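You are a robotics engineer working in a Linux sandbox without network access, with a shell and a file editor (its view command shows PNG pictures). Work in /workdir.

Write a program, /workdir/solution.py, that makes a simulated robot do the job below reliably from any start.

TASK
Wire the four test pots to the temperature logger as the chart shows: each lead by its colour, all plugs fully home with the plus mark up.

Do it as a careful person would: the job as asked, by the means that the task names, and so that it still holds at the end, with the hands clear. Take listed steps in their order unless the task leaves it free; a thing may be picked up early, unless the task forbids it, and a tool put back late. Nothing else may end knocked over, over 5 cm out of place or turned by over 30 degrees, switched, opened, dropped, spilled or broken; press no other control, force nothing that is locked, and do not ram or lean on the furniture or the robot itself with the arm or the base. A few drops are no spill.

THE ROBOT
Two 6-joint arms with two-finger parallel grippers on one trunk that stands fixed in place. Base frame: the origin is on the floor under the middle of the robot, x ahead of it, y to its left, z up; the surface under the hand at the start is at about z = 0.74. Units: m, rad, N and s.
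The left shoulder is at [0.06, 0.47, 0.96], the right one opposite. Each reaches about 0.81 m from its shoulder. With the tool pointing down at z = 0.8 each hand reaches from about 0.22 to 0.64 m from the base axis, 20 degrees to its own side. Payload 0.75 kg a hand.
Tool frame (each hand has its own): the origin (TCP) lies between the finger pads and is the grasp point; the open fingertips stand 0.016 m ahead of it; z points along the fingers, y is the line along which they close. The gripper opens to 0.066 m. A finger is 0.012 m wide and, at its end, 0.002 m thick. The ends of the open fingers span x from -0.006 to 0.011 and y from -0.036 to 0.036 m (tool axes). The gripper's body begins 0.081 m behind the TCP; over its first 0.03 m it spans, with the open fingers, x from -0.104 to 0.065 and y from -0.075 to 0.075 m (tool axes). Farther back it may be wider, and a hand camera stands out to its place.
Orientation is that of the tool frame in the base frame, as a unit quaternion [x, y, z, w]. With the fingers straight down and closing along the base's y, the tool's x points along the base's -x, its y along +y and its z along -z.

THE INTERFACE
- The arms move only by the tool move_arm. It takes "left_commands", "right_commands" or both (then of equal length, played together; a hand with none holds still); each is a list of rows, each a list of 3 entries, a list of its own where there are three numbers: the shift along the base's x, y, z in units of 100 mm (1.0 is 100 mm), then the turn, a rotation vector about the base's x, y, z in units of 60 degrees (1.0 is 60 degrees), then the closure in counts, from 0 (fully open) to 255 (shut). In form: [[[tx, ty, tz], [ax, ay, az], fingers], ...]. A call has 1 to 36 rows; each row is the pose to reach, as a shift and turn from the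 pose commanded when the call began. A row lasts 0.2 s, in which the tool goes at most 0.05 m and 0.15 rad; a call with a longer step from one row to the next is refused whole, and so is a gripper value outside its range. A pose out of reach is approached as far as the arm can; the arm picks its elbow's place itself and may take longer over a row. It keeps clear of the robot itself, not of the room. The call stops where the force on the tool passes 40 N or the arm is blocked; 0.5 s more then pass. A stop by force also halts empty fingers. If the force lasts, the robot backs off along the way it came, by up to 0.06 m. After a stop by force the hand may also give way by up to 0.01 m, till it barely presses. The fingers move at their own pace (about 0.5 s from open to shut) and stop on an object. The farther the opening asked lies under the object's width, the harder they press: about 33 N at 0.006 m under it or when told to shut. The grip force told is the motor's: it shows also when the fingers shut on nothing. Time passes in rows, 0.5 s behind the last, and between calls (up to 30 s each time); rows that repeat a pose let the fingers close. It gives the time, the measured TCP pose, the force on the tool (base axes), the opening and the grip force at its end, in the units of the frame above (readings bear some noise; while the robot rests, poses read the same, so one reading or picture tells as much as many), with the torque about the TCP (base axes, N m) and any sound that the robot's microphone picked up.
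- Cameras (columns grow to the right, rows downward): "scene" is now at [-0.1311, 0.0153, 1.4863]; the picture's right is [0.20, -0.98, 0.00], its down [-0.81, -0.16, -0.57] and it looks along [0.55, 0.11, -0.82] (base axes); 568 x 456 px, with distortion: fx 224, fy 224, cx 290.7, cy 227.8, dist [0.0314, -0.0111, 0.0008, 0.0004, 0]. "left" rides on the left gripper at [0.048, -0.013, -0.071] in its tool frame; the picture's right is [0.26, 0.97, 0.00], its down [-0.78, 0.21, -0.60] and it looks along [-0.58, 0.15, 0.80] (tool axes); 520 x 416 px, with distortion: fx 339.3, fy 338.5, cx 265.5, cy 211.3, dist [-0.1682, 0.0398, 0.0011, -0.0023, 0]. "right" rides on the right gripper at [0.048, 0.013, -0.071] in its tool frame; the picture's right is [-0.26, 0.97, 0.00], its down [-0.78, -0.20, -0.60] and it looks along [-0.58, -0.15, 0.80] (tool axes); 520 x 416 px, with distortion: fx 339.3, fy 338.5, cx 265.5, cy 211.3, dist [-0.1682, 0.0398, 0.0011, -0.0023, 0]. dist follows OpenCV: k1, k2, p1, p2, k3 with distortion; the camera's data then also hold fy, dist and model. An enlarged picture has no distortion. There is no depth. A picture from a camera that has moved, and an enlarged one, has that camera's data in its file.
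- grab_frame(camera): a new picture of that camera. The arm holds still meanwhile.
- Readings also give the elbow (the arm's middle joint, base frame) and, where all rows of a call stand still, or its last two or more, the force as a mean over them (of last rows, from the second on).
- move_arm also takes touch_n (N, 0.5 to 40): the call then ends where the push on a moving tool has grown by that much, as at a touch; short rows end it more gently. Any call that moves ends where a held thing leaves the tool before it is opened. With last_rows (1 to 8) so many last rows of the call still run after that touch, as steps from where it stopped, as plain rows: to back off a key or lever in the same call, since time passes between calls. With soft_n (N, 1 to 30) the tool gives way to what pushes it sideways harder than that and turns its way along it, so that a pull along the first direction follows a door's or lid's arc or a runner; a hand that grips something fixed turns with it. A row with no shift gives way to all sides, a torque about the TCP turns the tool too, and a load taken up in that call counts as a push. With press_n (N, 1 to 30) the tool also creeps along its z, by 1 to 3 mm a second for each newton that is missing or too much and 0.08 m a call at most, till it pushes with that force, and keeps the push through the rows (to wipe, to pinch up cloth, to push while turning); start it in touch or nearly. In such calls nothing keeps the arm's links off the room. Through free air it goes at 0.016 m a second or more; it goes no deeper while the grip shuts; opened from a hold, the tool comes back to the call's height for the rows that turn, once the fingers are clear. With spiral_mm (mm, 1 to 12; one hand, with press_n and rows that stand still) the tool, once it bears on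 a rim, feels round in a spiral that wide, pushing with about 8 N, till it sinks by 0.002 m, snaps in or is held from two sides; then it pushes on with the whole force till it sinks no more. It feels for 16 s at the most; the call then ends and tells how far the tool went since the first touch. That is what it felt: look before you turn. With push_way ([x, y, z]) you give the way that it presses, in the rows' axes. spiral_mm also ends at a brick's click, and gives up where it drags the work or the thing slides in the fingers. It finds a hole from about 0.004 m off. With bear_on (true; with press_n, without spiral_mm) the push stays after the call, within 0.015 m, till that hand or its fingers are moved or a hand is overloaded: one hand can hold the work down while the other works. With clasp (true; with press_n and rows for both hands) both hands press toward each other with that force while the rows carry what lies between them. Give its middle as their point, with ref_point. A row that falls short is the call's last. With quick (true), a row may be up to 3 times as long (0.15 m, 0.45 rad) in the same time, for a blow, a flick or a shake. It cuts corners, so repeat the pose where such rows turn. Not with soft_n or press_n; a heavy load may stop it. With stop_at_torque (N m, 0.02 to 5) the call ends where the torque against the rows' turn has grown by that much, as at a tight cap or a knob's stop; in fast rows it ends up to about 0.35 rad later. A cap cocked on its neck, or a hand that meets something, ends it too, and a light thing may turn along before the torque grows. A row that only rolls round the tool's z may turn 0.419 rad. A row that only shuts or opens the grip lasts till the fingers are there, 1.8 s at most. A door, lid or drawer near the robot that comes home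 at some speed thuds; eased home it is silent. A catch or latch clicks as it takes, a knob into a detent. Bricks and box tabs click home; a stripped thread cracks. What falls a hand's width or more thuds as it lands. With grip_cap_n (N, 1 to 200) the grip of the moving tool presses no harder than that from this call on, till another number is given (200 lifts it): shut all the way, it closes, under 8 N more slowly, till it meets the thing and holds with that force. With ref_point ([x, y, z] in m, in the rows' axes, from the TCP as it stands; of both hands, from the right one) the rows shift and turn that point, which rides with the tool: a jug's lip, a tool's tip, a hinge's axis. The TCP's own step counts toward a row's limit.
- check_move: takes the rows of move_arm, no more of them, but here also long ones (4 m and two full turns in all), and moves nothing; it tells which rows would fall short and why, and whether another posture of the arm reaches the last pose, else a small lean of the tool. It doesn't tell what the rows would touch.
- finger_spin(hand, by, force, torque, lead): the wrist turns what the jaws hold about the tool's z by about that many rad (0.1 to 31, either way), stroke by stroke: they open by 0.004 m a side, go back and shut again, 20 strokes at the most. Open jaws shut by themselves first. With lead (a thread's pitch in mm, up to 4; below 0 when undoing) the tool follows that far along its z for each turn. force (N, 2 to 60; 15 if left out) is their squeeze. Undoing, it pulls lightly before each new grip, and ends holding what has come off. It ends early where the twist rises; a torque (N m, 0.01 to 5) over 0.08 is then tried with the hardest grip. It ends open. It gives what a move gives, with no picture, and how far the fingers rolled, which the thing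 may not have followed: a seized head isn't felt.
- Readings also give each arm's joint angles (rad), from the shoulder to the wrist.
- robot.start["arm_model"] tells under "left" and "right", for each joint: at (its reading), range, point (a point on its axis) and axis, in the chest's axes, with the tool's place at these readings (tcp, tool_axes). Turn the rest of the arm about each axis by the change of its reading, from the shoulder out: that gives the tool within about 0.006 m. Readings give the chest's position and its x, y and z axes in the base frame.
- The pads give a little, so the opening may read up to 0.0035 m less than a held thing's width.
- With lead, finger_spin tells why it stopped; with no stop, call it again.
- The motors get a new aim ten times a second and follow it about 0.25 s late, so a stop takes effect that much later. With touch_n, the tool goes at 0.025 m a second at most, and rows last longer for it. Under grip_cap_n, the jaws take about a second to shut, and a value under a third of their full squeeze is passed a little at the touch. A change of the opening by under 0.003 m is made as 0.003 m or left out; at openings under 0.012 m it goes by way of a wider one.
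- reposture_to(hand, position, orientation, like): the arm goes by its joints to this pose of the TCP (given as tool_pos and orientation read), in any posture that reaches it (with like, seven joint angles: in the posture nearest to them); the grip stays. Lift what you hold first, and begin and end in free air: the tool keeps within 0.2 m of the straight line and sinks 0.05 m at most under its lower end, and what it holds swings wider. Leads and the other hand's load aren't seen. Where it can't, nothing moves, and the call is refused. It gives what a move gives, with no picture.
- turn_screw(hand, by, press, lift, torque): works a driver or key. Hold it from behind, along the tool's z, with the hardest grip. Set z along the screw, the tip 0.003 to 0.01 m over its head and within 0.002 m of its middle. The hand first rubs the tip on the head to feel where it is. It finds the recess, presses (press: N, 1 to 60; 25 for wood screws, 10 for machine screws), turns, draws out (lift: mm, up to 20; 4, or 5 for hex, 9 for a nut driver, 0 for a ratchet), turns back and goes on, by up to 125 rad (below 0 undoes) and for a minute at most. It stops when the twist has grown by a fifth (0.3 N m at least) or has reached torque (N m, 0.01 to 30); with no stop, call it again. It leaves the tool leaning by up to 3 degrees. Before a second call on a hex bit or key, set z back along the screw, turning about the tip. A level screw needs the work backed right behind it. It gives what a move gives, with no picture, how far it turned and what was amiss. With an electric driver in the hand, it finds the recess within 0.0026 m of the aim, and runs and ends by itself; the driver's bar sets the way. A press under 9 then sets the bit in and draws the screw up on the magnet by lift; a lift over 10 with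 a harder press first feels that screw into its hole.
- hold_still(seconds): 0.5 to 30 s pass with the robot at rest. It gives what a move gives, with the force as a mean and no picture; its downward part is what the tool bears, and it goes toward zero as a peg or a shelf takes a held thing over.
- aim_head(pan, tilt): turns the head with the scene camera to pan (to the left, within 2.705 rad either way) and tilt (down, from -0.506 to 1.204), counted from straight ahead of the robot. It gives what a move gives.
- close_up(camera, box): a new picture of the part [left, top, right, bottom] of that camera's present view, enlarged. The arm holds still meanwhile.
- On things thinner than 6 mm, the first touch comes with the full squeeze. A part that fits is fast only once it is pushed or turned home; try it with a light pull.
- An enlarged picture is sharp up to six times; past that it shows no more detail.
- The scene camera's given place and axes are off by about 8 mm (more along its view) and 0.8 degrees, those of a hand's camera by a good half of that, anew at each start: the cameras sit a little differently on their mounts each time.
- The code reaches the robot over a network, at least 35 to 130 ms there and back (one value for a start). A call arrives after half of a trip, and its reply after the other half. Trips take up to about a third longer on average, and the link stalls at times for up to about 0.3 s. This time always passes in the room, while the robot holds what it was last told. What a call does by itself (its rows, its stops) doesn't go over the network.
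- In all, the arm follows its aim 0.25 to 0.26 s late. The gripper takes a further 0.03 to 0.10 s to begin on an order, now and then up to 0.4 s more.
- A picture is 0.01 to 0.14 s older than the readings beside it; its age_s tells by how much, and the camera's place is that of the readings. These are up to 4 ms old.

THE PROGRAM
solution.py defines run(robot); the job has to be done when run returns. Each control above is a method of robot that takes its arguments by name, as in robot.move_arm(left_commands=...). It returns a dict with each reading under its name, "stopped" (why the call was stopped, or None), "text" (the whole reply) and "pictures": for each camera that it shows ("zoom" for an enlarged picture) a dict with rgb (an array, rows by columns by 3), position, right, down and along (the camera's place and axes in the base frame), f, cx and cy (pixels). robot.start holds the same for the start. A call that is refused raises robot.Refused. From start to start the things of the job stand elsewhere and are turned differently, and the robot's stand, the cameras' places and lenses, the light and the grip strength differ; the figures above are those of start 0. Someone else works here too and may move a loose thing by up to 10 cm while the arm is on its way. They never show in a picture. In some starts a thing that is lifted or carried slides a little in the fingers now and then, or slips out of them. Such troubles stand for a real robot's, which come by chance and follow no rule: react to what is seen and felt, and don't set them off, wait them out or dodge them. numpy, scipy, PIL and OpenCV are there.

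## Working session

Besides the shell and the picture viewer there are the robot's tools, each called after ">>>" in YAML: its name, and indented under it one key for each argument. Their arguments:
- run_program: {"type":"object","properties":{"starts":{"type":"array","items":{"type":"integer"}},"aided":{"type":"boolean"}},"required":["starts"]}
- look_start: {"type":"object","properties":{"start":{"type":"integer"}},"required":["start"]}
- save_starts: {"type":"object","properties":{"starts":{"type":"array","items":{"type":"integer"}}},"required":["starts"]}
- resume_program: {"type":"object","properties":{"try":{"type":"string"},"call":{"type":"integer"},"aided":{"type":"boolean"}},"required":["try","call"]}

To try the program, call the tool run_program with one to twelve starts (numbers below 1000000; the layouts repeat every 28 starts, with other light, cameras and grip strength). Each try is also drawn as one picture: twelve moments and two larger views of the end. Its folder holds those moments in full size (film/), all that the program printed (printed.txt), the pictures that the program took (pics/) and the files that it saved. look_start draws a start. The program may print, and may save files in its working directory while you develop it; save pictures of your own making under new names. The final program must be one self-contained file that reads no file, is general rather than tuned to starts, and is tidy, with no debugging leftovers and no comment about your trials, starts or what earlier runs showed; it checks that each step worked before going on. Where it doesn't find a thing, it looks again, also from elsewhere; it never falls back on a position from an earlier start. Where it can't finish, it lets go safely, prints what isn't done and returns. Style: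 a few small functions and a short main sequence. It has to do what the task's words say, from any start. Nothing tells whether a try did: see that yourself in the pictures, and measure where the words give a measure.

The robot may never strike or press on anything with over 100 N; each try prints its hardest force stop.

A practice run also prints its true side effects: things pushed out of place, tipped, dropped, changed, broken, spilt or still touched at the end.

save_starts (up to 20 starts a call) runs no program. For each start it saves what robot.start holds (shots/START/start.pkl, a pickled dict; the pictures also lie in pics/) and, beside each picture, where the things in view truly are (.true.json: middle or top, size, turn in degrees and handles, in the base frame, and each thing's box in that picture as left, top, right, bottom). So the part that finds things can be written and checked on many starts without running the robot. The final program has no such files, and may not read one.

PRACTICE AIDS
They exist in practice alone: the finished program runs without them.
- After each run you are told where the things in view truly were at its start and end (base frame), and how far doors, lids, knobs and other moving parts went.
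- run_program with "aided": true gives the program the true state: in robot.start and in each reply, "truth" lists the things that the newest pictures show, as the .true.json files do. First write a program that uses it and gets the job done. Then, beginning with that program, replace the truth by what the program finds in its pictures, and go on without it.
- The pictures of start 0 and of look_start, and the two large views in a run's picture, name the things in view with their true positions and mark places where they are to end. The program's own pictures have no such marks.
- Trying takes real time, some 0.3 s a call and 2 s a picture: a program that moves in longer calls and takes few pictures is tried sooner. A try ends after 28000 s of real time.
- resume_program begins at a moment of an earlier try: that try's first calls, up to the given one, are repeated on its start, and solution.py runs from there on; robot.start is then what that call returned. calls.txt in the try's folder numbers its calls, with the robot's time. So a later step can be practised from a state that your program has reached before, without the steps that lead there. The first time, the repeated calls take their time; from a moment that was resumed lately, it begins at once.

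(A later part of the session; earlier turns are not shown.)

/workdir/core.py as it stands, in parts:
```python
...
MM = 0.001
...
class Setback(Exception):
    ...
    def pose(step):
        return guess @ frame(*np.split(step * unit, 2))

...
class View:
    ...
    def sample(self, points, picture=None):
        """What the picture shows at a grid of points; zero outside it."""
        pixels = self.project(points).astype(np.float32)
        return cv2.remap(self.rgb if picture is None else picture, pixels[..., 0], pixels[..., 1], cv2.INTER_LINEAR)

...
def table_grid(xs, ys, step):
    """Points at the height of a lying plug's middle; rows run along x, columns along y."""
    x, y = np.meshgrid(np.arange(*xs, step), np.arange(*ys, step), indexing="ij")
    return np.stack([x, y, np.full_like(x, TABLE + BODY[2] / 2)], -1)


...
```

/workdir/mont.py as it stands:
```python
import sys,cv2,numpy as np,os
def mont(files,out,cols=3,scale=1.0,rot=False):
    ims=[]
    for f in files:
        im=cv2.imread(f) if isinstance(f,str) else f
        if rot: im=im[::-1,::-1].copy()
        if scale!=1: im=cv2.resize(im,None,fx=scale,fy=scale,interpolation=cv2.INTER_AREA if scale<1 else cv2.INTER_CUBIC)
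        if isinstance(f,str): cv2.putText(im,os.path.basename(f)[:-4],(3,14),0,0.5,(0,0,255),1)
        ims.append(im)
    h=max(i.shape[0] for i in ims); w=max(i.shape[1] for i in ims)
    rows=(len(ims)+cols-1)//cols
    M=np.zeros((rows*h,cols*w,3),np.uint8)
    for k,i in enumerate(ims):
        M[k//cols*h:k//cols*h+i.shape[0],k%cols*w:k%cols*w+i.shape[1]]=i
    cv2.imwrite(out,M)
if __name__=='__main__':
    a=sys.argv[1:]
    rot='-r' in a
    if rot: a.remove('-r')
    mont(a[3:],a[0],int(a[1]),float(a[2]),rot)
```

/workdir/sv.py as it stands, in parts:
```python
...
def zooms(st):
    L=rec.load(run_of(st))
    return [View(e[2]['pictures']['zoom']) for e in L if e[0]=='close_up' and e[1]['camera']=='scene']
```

```bash
cd /workdir; grep -v "push\|   plug\|   holes" runs/019_start40/log.txt | head -120 | cut -c1-170; ls runs/019_start40/ov | grep map | head -16 | tr '\n' ' '
```

```text
#11 chart {'yellow': ('pot 1', 'CH 3'), 'green': ('pot 2', 'CH 1'), 'orange': ('pot 3', 'CH 4'), 'purple': ('pot 4', 'CH 2')}
#13    sock 18 [ 16.4 -18.    3.6] [ 2.9 -2.2 -2.2]
#13 bearings left [ 11.1 -14.5  -3.7] err [-0.5 -0.5  0.9  1.5 -1.6  2.5] mount [ 4.  -0.7  2.7]
#16    sock 19 [  0.7 -11.   -0.8] [ 0.9  0.5 -0.4]
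#16 bearings right [  2.2 -11.6   0.1] err [ 0.1  0.2 -0.3 -0.3  0.6 -0.8] mount [ 1.5 -4.   3.9]
#20 MOVE yellow CH 3 from [375. 136.] 0 to socket
#20  pick left yellow 36 tip 1.0
#30   held [ 0.6  0.3 -0.3] [ 0.2 -0.2 -0.1] gap 0.024
#30  plug_in CH 3
#32    sock 5 [-0.2  0.   2.9] [0.2 0.2 0.2] at [-92.7  -9.  -11.1] [ 0.3 -0.  -0.1]
#41   entered [-10.2  -0.7   0.8] [ 0.1 -0.5  0.1] [-16.4  19.5   5.2] held [ 0.8  0.4 -0.3] [ 0.2 -0.3 -0.1] q [0.89, -0.65, 0.94]
#46  HOME
#53 MOVE yellow pot 1 from [393. 213.] 10 to socket
#53  pick left yellow 26 tip 1.0
#63   held [ 1.2  0.4 -0.3] [-0.2 -0.3  0.2] gap 0.024
#63  plug_in pot 1
#65    sock 4 [-2.7 -2.3  1.1] [ 0.  -0.  -0.6] at [-88.  -12.2   2.1] [-0.2  0.6  0.2]
#74   entered [-13.1  -0.6  -0.8] [ 0.1  0.3 -0. ] [-18.4   4.6   8.2] held [ 1.3  0.4 -0.3] [-0.1 -0.3  0.1] q [2.0, -0.54, 0.31]
#74   draw_out
#84   entered [-8.  -0.9 -0.8] [-0.4  0.4  0.1] [-15.3   5.1   6.1] held [1.3 0.3 0.1] [-0.2 -1.6 -0.1] q [1.96, -0.44, 0.34]
#100   draw_out
#115   entered [-10.7  -0.5  -0.8] [-0.1  0.6 -0.2] [-17.5   3.9   5.8] held [-0.8  0.3  1.2] [ 0.4 -3.8 -0.4] q [1.93, -0.33, 0.39]
#126  HOME
#133 MOVE purple CH 2 from [466. -50.] -20 to socket
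#133  pick left purple 36 tip 1.0
#143   held [ 1.3  0.6 -0.6] [0.3 0.3 0.4] gap 0.024
#143  plug_in CH 2
#145    sock 5 [-0.6  0.1  3.3] [-0.2 -0.2  0.6] at [-91.9 -11.1   0.4] [ 0.6 -0.1 -0.9]
#154   entered [-12.7  -0.8   0.2] [-0.2  0.2  0.5] [-16.3  14.    7.3] held [ 1.2  0.5 -0.6] [0.4 0.2 0.1] q [1.23, -0.74, 0.77]
#154   draw_out
#164   entered [-13.8  -4.6  -1.1] [-0.5  0.6 -0.1] [-15.8  13.7   3.9] held [ 1.2  0.5 -0.6] [0.5 0.1 0.1] q [1.23, -0.72, 0.76]
#164   draw_out
#173   entered [-9.8 -0.1  0.9] [-0.   0.1  0.1] [-11.8  14.    5.1] held [ 1.2  0.5 -0.6] [0.4 0.1 0.1] q [1.23, -0.73, 0.76]
#178  HOME
#185 MOVE purple pot 4 from [ 441. -119.] -30 to socket
#185  pick right purple 26 tip 1.0
#195   held [ 0.4 -0.2 -1.1] [-0.1  0.1 -0.2] gap 0.024
#195  plug_in pot 4
#197    sock 3 [-1.7 -0.  -0.6] [-0.1 -0.3 -0.1] at [-89.7   9.5   9.3] [ 0.7  1.5 -0. ]
#206   entered [-9.2  0.1  0.3] [-0.1  0.3  0.1] [-11.8  -4.    4.4] held [ 0.5 -0.2 -1.1] [-0.1  0.4 -0.3] q [1.9, -0.56, 0.39]
#210  HOME
#217 MOVE green pot 2 from [ 358. -202.] 20 to [325.  80.]
#217  pick right green 30 tip 1.0
#227   held [-1.6 -0.7 -0.7] [-1.3  0.9 -2. ] gap 0.024
#229   put [ 1.  -1.4 -1.1] [-0.2 -0.1 -0.3] [-2.3 -3.9  3. ]
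#236 MOVE green CH 1 from [ 354. -242.] -70 to [325.  20.]
#236  pick right green 26 tip 1.0
#246   held [ 0.9 -0.6 -1.4] [-1.2  1.1 -1. ] gap 0.024
#248   put [ 0.  -1.3 -0.1] [-0.2  0.3  0.2] [ -3.  -10.7   3.1]
#255 MOVE green pot 2 from [327.  87.] 30 to socket
#255  pick left green 22 tip 1.0
#265   held [-3.   0.6 -0.4] [ 0.3 -1.   0.3] gap 0.024
#265  plug_in pot 2
#267    sock 8 [-2.2  0.5  1.7] [ 0.4 -0.5 -0.3] at [-87.3 -15.8   3.5] [-1.5  1.7  0. ]
#276   entered [-13.1  -1.3  -0.3] [0.4 0.6 0.1] [-20.6  10.1   7.4] held [-2.9  0.5 -0.4] [ 0.1 -1.1  0. ] q [1.67, -0.36, 0.6]
#276   draw_out
#286   entered [-14.2  -1.3  -0.8] [ 0.3  1.1 -0.3] [-22.5  10.5   8.1] held [-3.   0.5  0.2] [-0.1 -3.5 -0.1] q [1.63, -0.28, 0.66]
#286   draw_out
#295   entered [-14.1  -1.   -0.4] [0.2 0.7 0. ] [-22.2  10.3   8.7] held [-3.2  0.5  0.6] [-0.  -5.  -0.2] q [1.61, -0.25, 0.68]
#295   draw_out
#304   entered [-10.1  -0.6   1.1] [-0.2  0.1  0.2] [-17.4   8.9   8.2] held [-3.4  0.5  1.2] [-0.1 -7.2 -0.1] q [1.57, -0.21, 0.72]
#310  HOME
#317 MOVE green CH 1 from [324.   8.] -70 to socket
#317  pick left green 26 tip 1.0
#327   held [ 2.1  0.4 -1.3] [-0.7  0.9 -0.1] gap 0.024
#327  plug_in CH 1
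#329    sock 5 [-0.6  2.7 -0.3] [0.4 0.  0.3] at [-87.9 -16.2   4. ] [ 1.9 -0.7 -0.5]
#338   entered [-10.9  -0.5   0.9] [ 0.3 -0.1  0.2] [-10.8   9.1   3.2] held [ 1.8  0.3 -1.2] [-0.4  1.  -0.4] q [1.35, -0.53, 0.76]
#343  HOME
#350 MOVE orange pot 3 from [340. 386.] 20 to [325.  50.]
#350  pick left orange 26 tip 1.0
#354 sight_plug FAILED the orange plug's outline is unclear
#354 pick FAILED the orange plug's outline is unclear
#361 MOVE orange pot 3 from [340. 386.] 20 to [325.  50.]
#361  pick left orange 30 tip 1.0
#371   held [ 0.5  0.3 -1. ] [ 0.   1.8 -0.2] gap 0.024
#373   put [ 1.3 -0.2  0.2] [-0.5 -0.   0. ] [-2.4  4.1  5.5]
#380 MOVE orange CH 4 from [435. 415.] 50 to [340.  80.]
#380  pick left orange 26 tip 1.0
#390   held [-0.2  0.6 -0.9] [0.4 3.  0.1] gap 0.024
#392   put [2.1 0.2 6.1] [-0.5 -0.6  0. ] [-1.5  8.2  6.6]
#399 MOVE orange pot 3 from [302.  29.] -90 to [325. -40.]
#399  pick left orange 26 tip 1.0
#401   no plus
#401 sight_plug FAILED the orange plug doesn't show its plus mark
#401 pick FAILED the orange plug doesn't show its plus mark
#408 MOVE orange pot 3 from [302.  29.] -90 to [325. -40.]
#408  pick left orange 30 tip 1.0
#410   no plus
#410 sight_plug FAILED the orange plug doesn't show its plus mark
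#410 pick FAILED the orange plug doesn't show its plus mark
#417 MOVE orange pot 3 from [302.  29.] -90 to [325. -55.]
#417  pick left orange 33 tip 1.0
#419   no plus
#419 sight_plug FAILED the orange plug doesn't show its plus mark
#419 pick FAILED the orange plug doesn't show its plus mark
#426 MOVE orange pot 3 from [302.  29.] -90 to [325. -40.]
#426  pick left orange 22 tip 1.0
#428   no plus
#428 sight_plug FAILED the orange plug doesn't show its plus mark
#428 pick FAILED the orange plug doesn't show its plus mark
#435 MOVE orange pot 3 from [302.  29.] -90 to [325. -55.]
#435  pick left orange 36 tip 1.0
#437   no plus
#437 sight_plug FAILED the orange plug doesn't show its plus mark
#437 pick FAILED the orange plug doesn't show its plus mark
#444 MOVE orange pot 3 from [302.  29.] -90 to [ 325. -145.]
#444  pick right orange 8 tip 1.0
#446   no plus
#446 sight_plug FAILED the orange plug doesn't show its plus mark
#446 pick FAILED the orange plug doesn't show its plus mark
#453 MOVE orange pot 3 from [302.  29.] -90 to [ 325. -145.]
#453  pick right orange 2 tip 1.0
#455   no plus
#455 sight_plug FAILED the orange plug doesn't show its plus mark
#455 pick FAILED the orange plug doesn't show its plus mark
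#462 MOVE orange pot 3 from [302.  29.] -90 to [325. -40.]
#462  pick left orange 18 tip 1.0
#464   no plus
#464 sight_plug FAILED the orange plug doesn't show its plus mark
020map.jpg 053map.jpg 133map.jpg 185map.jpg 217map.jpg 236map.jpg 255map.jpg 317map.jpg 350map.jpg 361map.jpg 380map.jpg 399map.jpg 408map.jpg 417map.jpg 426map.jpg 435map.jpg 
```

```bash
cd /workdir && R=runs/019_start40/ov; python3 mont.py /tmp/m.png 2 1 $R/217map.jpg $R/236map.jpg $R/255map.jpg $R/317map.jpg $R/350map.jpg $R/380map.jpg $R/399map.jpg $R/408map.jpg; python3 mont.py /tmp/m2.png 3 1 $R/354plugfail.jpg $R/352plug.jpg $R/401plug.jpg; grep -v "   plug\|   holes" runs/019_start50/log.txt | grep -v push | cut -c1-170
```

```text
#11 chart {'yellow': ('pot 1', 'CH 3'), 'green': ('pot 2', 'CH 1'), 'orange': ('pot 3', 'CH 4'), 'purple': ('pot 4', 'CH 2')}
#13    sock 19 [ -4.3 -14.7   2.6] [ 0.3 -0.4 -3.3]
#13 bearings left [ 3.  -2.5  1.3] err [-0.6  0.5 -1.1  1.6  1.8  0.5] mount [ 4.5  5.6 -1.2]
#16    sock 19 [10.  -8.8 -4.4] [-4.6 -0.7  1.6]
#16 bearings right [2.9 1.9 0.9] err [ 0.7 -0.7  1.1 -1.5 -1.8  6.3] mount [-5.1 -2.3  8.9]
#20 MOVE yellow CH 3 from [408. 138.] -20 to socket
#20  pick left yellow 36 tip 1.0
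#30   held [-0.9  0.6 -0.5] [ 0.3 -0.3  0.5] gap 0.0239
#30  plug_in CH 3
#32    sock 5 [-3.3  2.2 -1. ] [0.1 0.5 0.1] at [-86.   -6.9  -3.9] [ 1.4 -1.1 -0. ]
#41   entered [-10.6  -0.2  -0.8] [-0.3  0.3  0.4] [-14.5  18.5   4.9] held [-0.8  0.6 -0.4] [ 0.4 -0.4  0.4] q [0.92, -0.63, 0.92]
#46  HOME
#53 MOVE yellow pot 1 from [435. 211.] 40 to socket
#53  pick left yellow 26 tip 1.0
#63   held [ 1.3  0.5 -0.3] [-0.6 -0.8  0.1] gap 0.0238
#63  plug_in pot 1
#65    sock 4 [ 0.6  1.  -2.1] [ 0.4 -0.4 -1. ] at [-92.  -15.2   9.4] [-1.5  2.1  0.9]
#74   entered [-10.6  -0.2  -1.1] [0.2 0.1 0.2] [-11.    3.3   6.1] held [ 1.3  0.5 -0.3] [-0.4 -0.7  0.2] q [1.99, -0.54, 0.32]
#82  HOME
#89 MOVE green pot 2 from [ 442. -204.] 20 to [310.  65.]
#89  pick right green 22 tip 1.0
#99   held [ 0.7 -0.3 -0.6] [-0.6  0.8  0. ] gap 0.0238
#101   put [ 1.7 -1.1  0.2] [-0.2 -0.1  0.2] [-0.2  6.7 10.2]
#108 MOVE green CH 1 from [ 395. -221.] -60 to [ 325. -205.]
#108  pick right green 26 tip 1.0
#118   held [-1.  -0.3 -0. ] [ 0.2 -1.3  0.4] gap 0.0238
#120   put [-0.9  0.7 -0.4] [0.  0.1 0.1] [0.8 0.2 3.1]
#127 MOVE purple CH 2 from [468. -72.] -20 to socket
#127  pick left purple 36 tip 1.0
#137   held [2.5 1.1 0.3] [-0.3 -0.3  1.7] gap 0.024
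#137  plug_in CH 2
#139    sock 4 [-1.8  4.5 -3.1] [ 0.  -0.5  0.8] at [-91.9  -6.3   4.5] [ 1.   0.9 -0.5]
#148   entered [-10.4  -0.   -0.2] [-0.  -0.1 -0. ] [-13.   15.6   5.8] held [2.4 1.  0.3] [-0.2 -0.4  1.5] q [1.26, -0.74, 0.75]
#152  HOME
#159 MOVE purple pot 4 from [ 441. -141.] -30 to socket
#159  pick right purple 26 tip 1.0
#169   held [ 0.6 -0.2  0.6] [-0.2 -1.5  0.2] gap 0.0238
#169  plug_in pot 4
#171    sock 3 [-5.3 -0.7 -1.5] [-0.7 -0.4 -0.2] at [-84.7  12.6   9.9] [1.5 1.3 0.2]
#180   entered [-10.1   0.3   0.3] [-0.  -0.   0.1] [-11.7  -3.7   4.1] held [ 0.7 -0.2  0.6] [-0.1 -1.4  0.2] q [1.89, -0.5, 0.41]
#185  HOME
#192 MOVE green CH 1 from [ 320. -212.] -20 to [340.  20.]
#192  pick right green 18 tip 1.0
#202   held [-0.6 -0.7 -0.8] [ 0.   1.2 -1.4] gap 0.024
#204   put [2.1 2.9 2.6] [ 0.7 -0.5 -0. ] [1.6 2.1 2.9]
#211 MOVE green pot 2 from [305.  71.] 30 to socket
#211  pick left green 22 tip 1.0
#221   held [-0.8  0.6 -1. ] [-0.2  1.5  0.2] gap 0.0238
#221  plug_in pot 2
#223    sock 4 [-1.8  3.  -4.1] [-0.4  0.1 -0.4] at [-89.2 -13.2   7.7] [0.3 1.2 0.4]
#232   entered [-14.   -1.2  -0.4] [ 0.2  0.7 -0. ] [-23.7  10.7   8.4] held [-0.8  0.5 -1. ] [-0.2  1.5  0.3] q [1.72, -0.44, 0.55]
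#232   draw_out
#242   entered [-8.2 -0.1  0.4] [ 0.3 -0.2 -0.2] [-12.5   6.    5.1] held [-0.7  0.6 -0.9] [-0.2  1.3  0.3] q [1.71, -0.46, 0.55]
#246  HOME
#253 MOVE green CH 1 from [343.  17.] -60 to socket
#253  pick left green 26 tip 1.0
#263   held [-1.6  0.5 -1.2] [-0.8  1.3  0.1] gap 0.0238
#263  plug_in CH 1
#265    sock 4 [-2.7  3.7 -3.4] [ 0.4 -0.5  0.5] at [-85.4 -11.5   9.2] [ 1.6 -0.5 -0.6]
#274   entered [-13.5  -0.6  -0.2] [0.2 0.6 0.6] [-21.   17.7   8.6] held [-1.9  0.5 -1.1] [-0.6  1.5 -0.1] q [1.34, -0.52, 0.76]
#274   draw_out
#283   entered [-11.   -0.2   0. ] [-0.2  0.6  0. ] [-14.   13.1   4.8] held [-2.   0.5 -1.1] [-0.6  1.6 -0. ] q [1.34, -0.51, 0.75]
#288  HOME
#295 MOVE orange pot 3 from [433. 367.] -10 to [310.  80.]
#295  pick left orange 18 tip 1.0
#305   held [-0.7  0.7  0.3] [-1.1 -0.3  0.7] gap 0.0239
#307   put [-1.  -0.8 -0.1] [-0.2  0.1  0.3] [ 1.2 -1.7  3.8]
#314 MOVE orange CH 4 from [385. 379.] 60 to [310. 125.]
#314  pick left orange 22 tip 1.0
#324   held [-0.1  1.  -0.9] [-0.7  0.6  1.4] gap 0.0239
#326   put [-1.7  0.8 -1.7] [0.4 0.5 0.2] [-3.7  6.8  4.3]
#333 MOVE orange pot 3 from [310.  74.] -20 to [310. -55.]
#333  pick left orange 18 tip 1.0
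#343   held [ 0.8  0.5 -0.9] [-1.1  0.8  0. ] gap 0.0238
#345   put [ 0.5  0.8 -0.6] [ 0.  -0.2  0.3] [-0.7 -3.9  2.9]
#352 MOVE orange pot 3 from [309. -61.] -10 to socket
#352  pick right orange 22 tip 1.0
#362   held [ 1.9 -0.5 -0.3] [-0.4  0.7 -0.8] gap 0.0239
#362  plug_in pot 3
#364    sock 4 [-4.1 -3.4 -3. ] [-0.   1.   0.4] at [-88.1  14.6   4.4] [ 0.4 -0.2 -0.4]
#373   entered [-12.6   1.   -0.3] [-0.3  0.6 -1. ] [-20.1 -11.8   8.4] held [ 2.  -0.5 -0.3] [-0.4  0.7 -0.7] q [1.54, -0.4, 0.67]
#373   draw_out
#383   entered [-10.2   0.7   0.5] [0.1 0.2 0. ] [-14.9  -9.2   4.1] held [ 2.  -0.4 -0.1] [-0.2  0.1 -0.6] q [1.53, -0.38, 0.66]
#388  HOME
#395 MOVE orange CH 4 from [296. 121.] 90 to socket
#395  pick right orange 30 tip 1.0
#405   held [ 1.1 -0.5 -1.2] [ 0.2  2.2 -0.9] gap 0.0239
#405  plug_in CH 4
#407    sock 5 [-1.   0.8  2.3] [ 0.1  0.2 -0.7] at [-87.1   8.7   2.3] [-3.  -0.9  1.1]
#416   entered [-10.4   0.7   0.7] [-0.2  0.1 -0.1] [-14.7 -14.1   4.9] held [ 0.9 -0.3 -1.2] [ 0.1  2.3 -0.3] q [1.12, -0.6, 0.84]
#421  HOME
```

View /tmp/m.png

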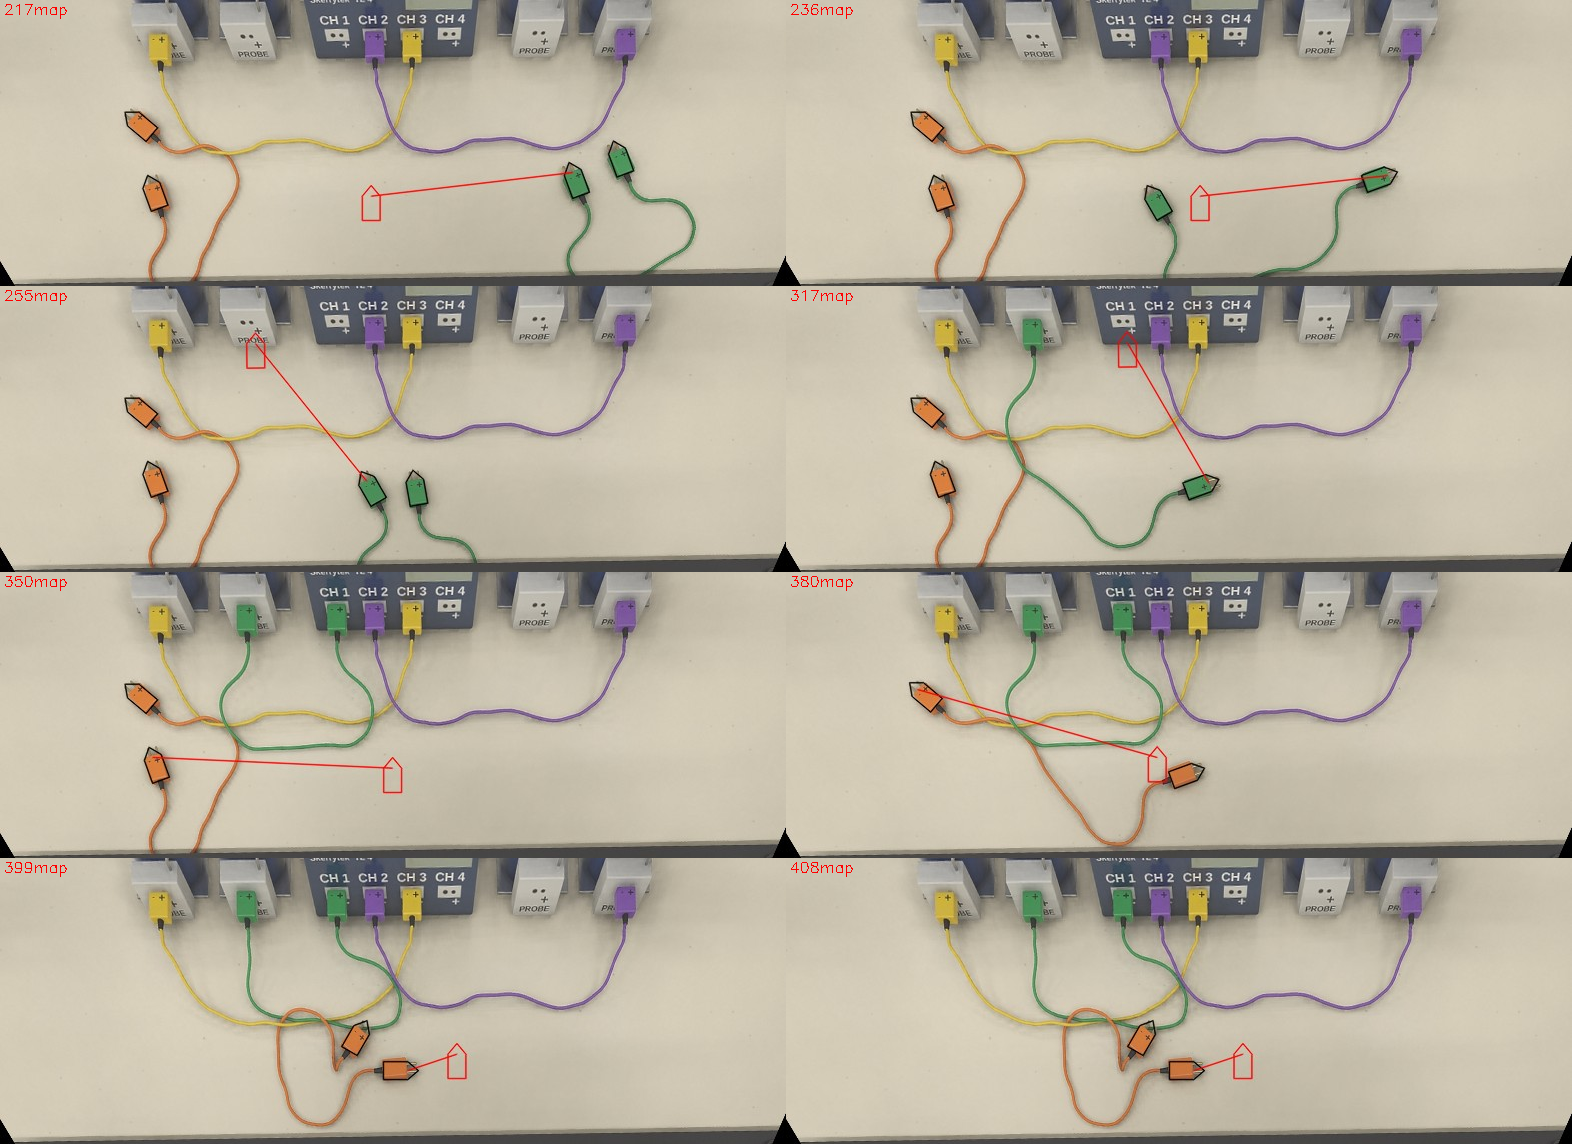

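View /tmp/m2.png

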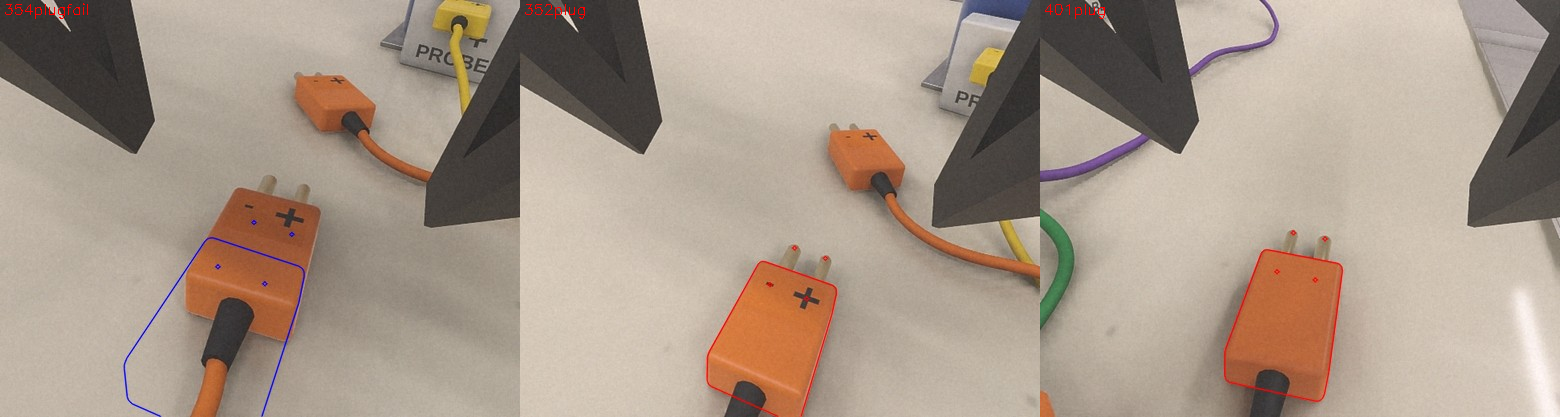

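```bash
cd /workdir && R=runs/019_start40/ov; S=runs/019_start50/ov; python3 mont.py /tmp/m.png 2 1 $R/020map.jpg $R/053map.jpg $R/133map.jpg $S/020map.jpg $S/089map.jpg $S/108map.jpg $S/127map.jpg $S/314map.jpg $S/333map.jpg $S/395map.jpg; grep -A12 "#350 MOVE" runs/019_start40/log.txt
```

```text
#350 MOVE orange pot 3 from [340. 386.] 20 to [325.  50.]
#350  pick left orange 26 tip 1.0
#352    plug [-4.  -2.2 -2. ] -6 q [2.54, -1.03, 0.45]
#354 sight_plug FAILED the orange plug's outline is unclear
#354 pick FAILED the orange plug's outline is unclear
#361 MOVE orange pot 3 from [340. 386.] 20 to [325.  50.]
#361  pick left orange 30 tip 1.0
#363    plug [-4.3 -1.5 -1.9] -6 q [2.56, -1.22, 0.49]
#365    plug [-1.2  0.9  0.5] -1 q [2.61, -1.62, 0.4]
#368    plug [0.  0.8 0.7] 0 q [2.62, -1.81, 0.41]
#371   held [ 0.5  0.3 -1. ] [ 0.   1.8 -0.2] gap 0.024
#373   put [ 1.3 -0.2  0.2] [-0.5 -0.   0. ] [-2.4  4.1  5.5]
#380 MOVE orange CH 4 from [435. 415.] 50 to [340.  80.]
```

View /tmp/m.png

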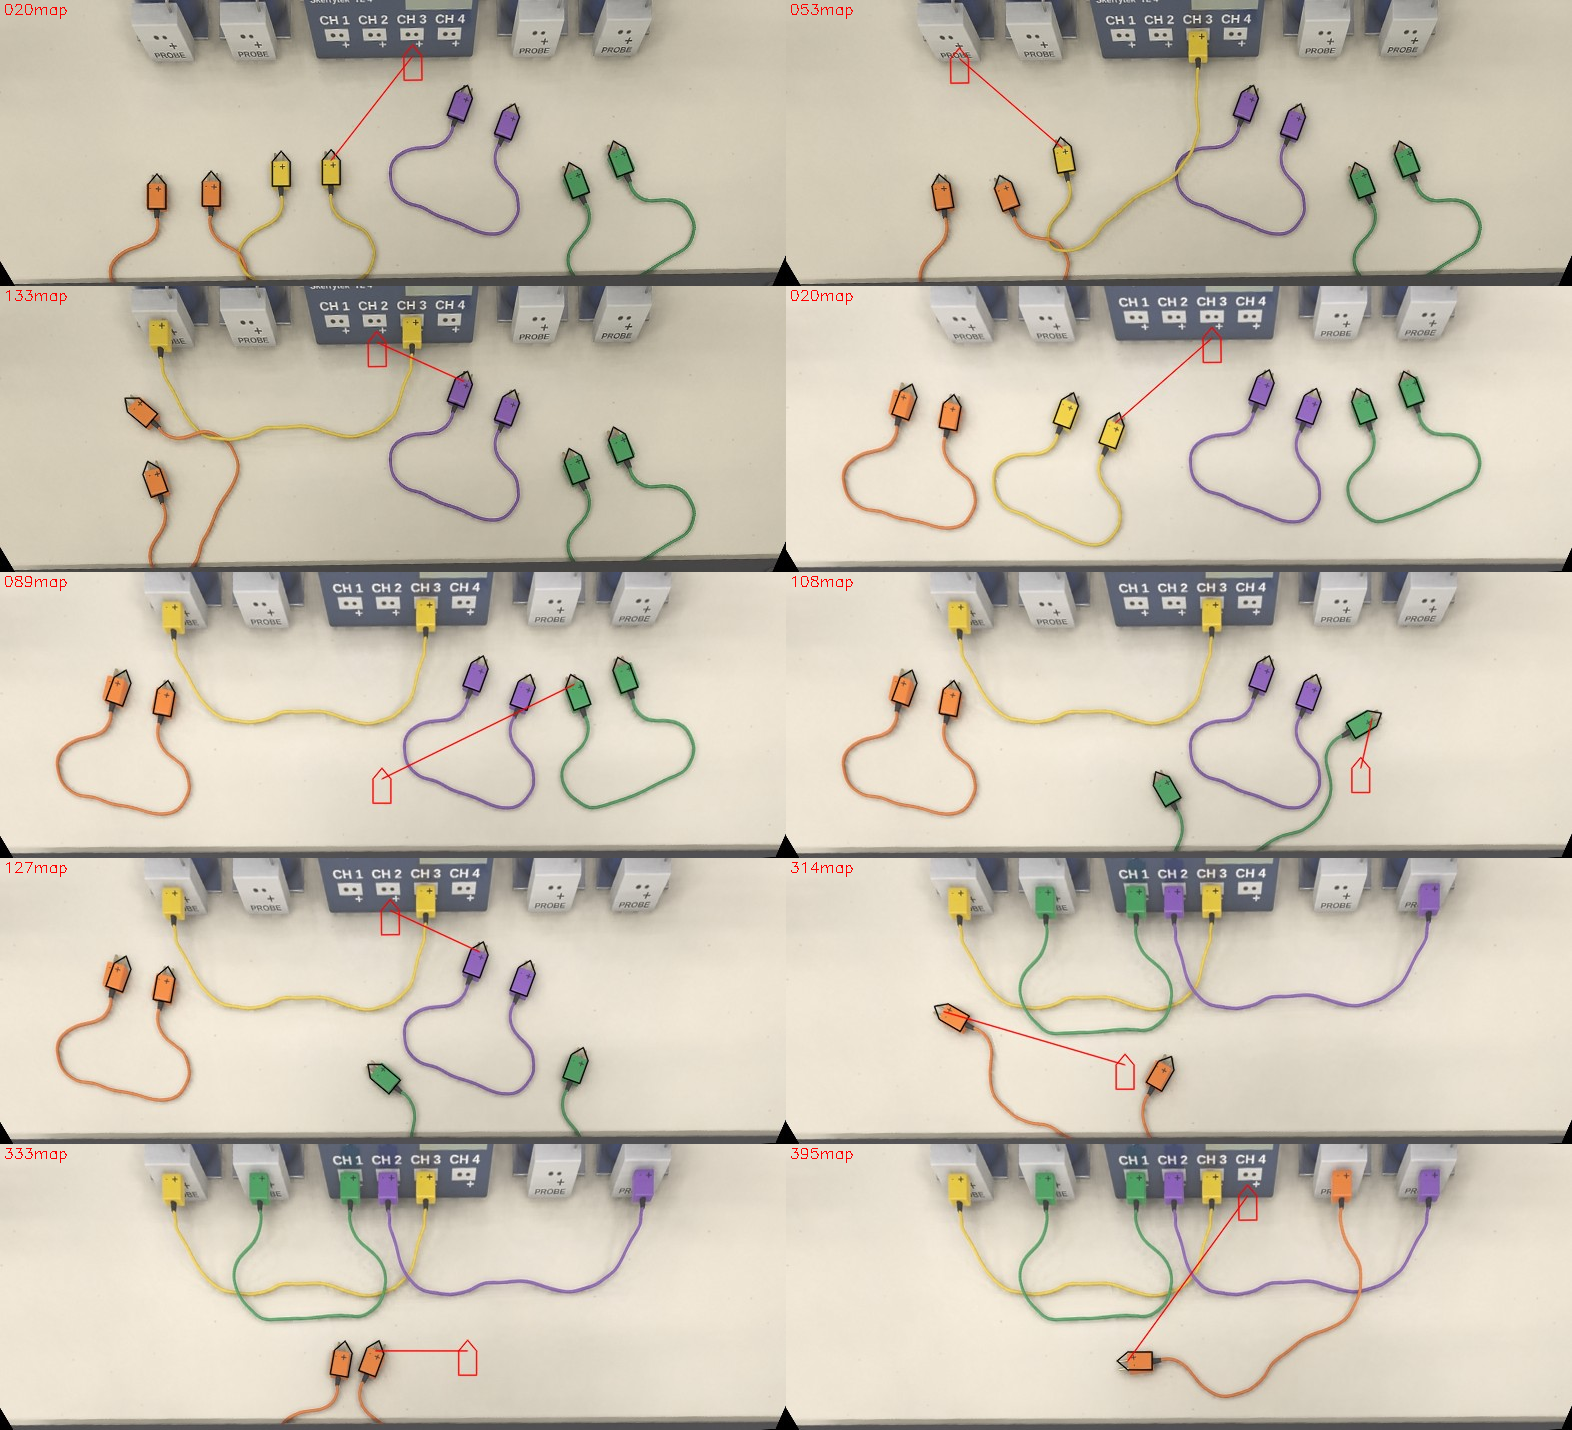

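```bash
cd /workdir && for s in 40 50; do ls -l --time-style=full-iso runs/019_start$s/ov | awk '{print $7,$9}' | sed -n '2p;$p'; ls -l --time-style=full-iso runs/019_start$s/*.txt runs/019_start$s/rec.pkl| awk '{print $5,$7,$9}'; done; cat sv.py; du -sh runs; df -h . | tail -1
```

```text
11:37:05.199308979 007sock.jpg
12:02:35.020459811 653plug.jpg
13685 00:00:00.000000000 runs/019_start40/calls.txt
21358 12:02:35.020459811 runs/019_start40/log.txt
1745 12:02:44.960974386 runs/019_start40/printed.txt
78507281 12:02:43.692974333 runs/019_start40/rec.pkl
11:37:04.577425824 007sock.jpg
11:54:42.746230875 428map.jpg
8811 00:00:00.000000000 runs/019_start50/calls.txt
13674 11:54:29.864953504 runs/019_start50/log.txt
25 11:54:42.746230875 runs/019_start50/printed.txt
46258816 11:54:41.380953989 runs/019_start50/rec.pkl
import rec,glob,core,numpy as np,cv2
from core import *
def run_of(st): return [p.split('/')[-1] for p in glob.glob(f'/workdir/runs/01[678]_start{st}')][0]
def zooms(st):
    L=rec.load(run_of(st))
    return [View(e[2]['pictures']['zoom']) for e in L if e[0]=='close_up' and e[1]['camera']=='scene']
1.1G	runs
/dev/vda        252G  2.6G   79G   4% /
```

```bash
cd /workdir && cat > t19.py <<'E'
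import sys,cv2,numpy as np
from sv import *
sts=list(map(int,sys.argv[1:])); ims=[]
for st in sts:
    Z=zooms(st)
    if st==sts[0]: print([(round(z.focal[0]/224,1),z.pose[:3,2].round(2)) for z in Z])
    g=table_grid((0.15,0.5),(-0.42,0.52),1.2*MM); g[...,2]=0.743
    best=np.zeros(g.shape[:2]+(3,),np.uint8); f=np.zeros(g.shape[:2])
    for z in Z:
        s=z.sample(g); ok=ndimage.binary_erosion(s.max(2)>0,iterations=2)&(z.focal[0]>f)
        best[ok]=s[ok]; f[ok]=z.focal[0]
    im=best[::-1,::-1,::-1].copy(); cv2.putText(im,str(st),(5,25),0,0.8,(0,0,255),2); ims.append(im)
if len(ims)%2: ims.append(ims[0]*0)
cv2.imwrite('/tmp/m.png',np.vstack([np.hstack(ims[i:i+2]) for i in range(0,len(ims),2)]))
E
python3 t19.py 0 2 3 4 5 6 7 8 9 10; cp /tmp/m.png /tmp/m2.png; python3 t19.py 11 12 13 14 15 17 18 19 20 23 >/dev/null; cp /tmp/m.png /tmp/m3.png;  python3 t19.py 24 25 26 27 1 16 21 22 > /dev/null
```

```text
[(np.float64(6.0), array([ 0.73,  0.04, -0.68])), (np.float64(4.5), array([ 0.73,  0.04, -0.68])), (np.float64(4.5), array([ 0.73,  0.04, -0.68])), (np.float64(4.5), array([ 0.73,  0.04, -0.68])), (np.float64(3.2), array([ 0.73,  0.04, -0.68])), (np.float64(5.0), array([ 0.73,  0.04, -0.68])), (np.float64(5.0), array([ 0.73,  0.04, -0.68]))]
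```

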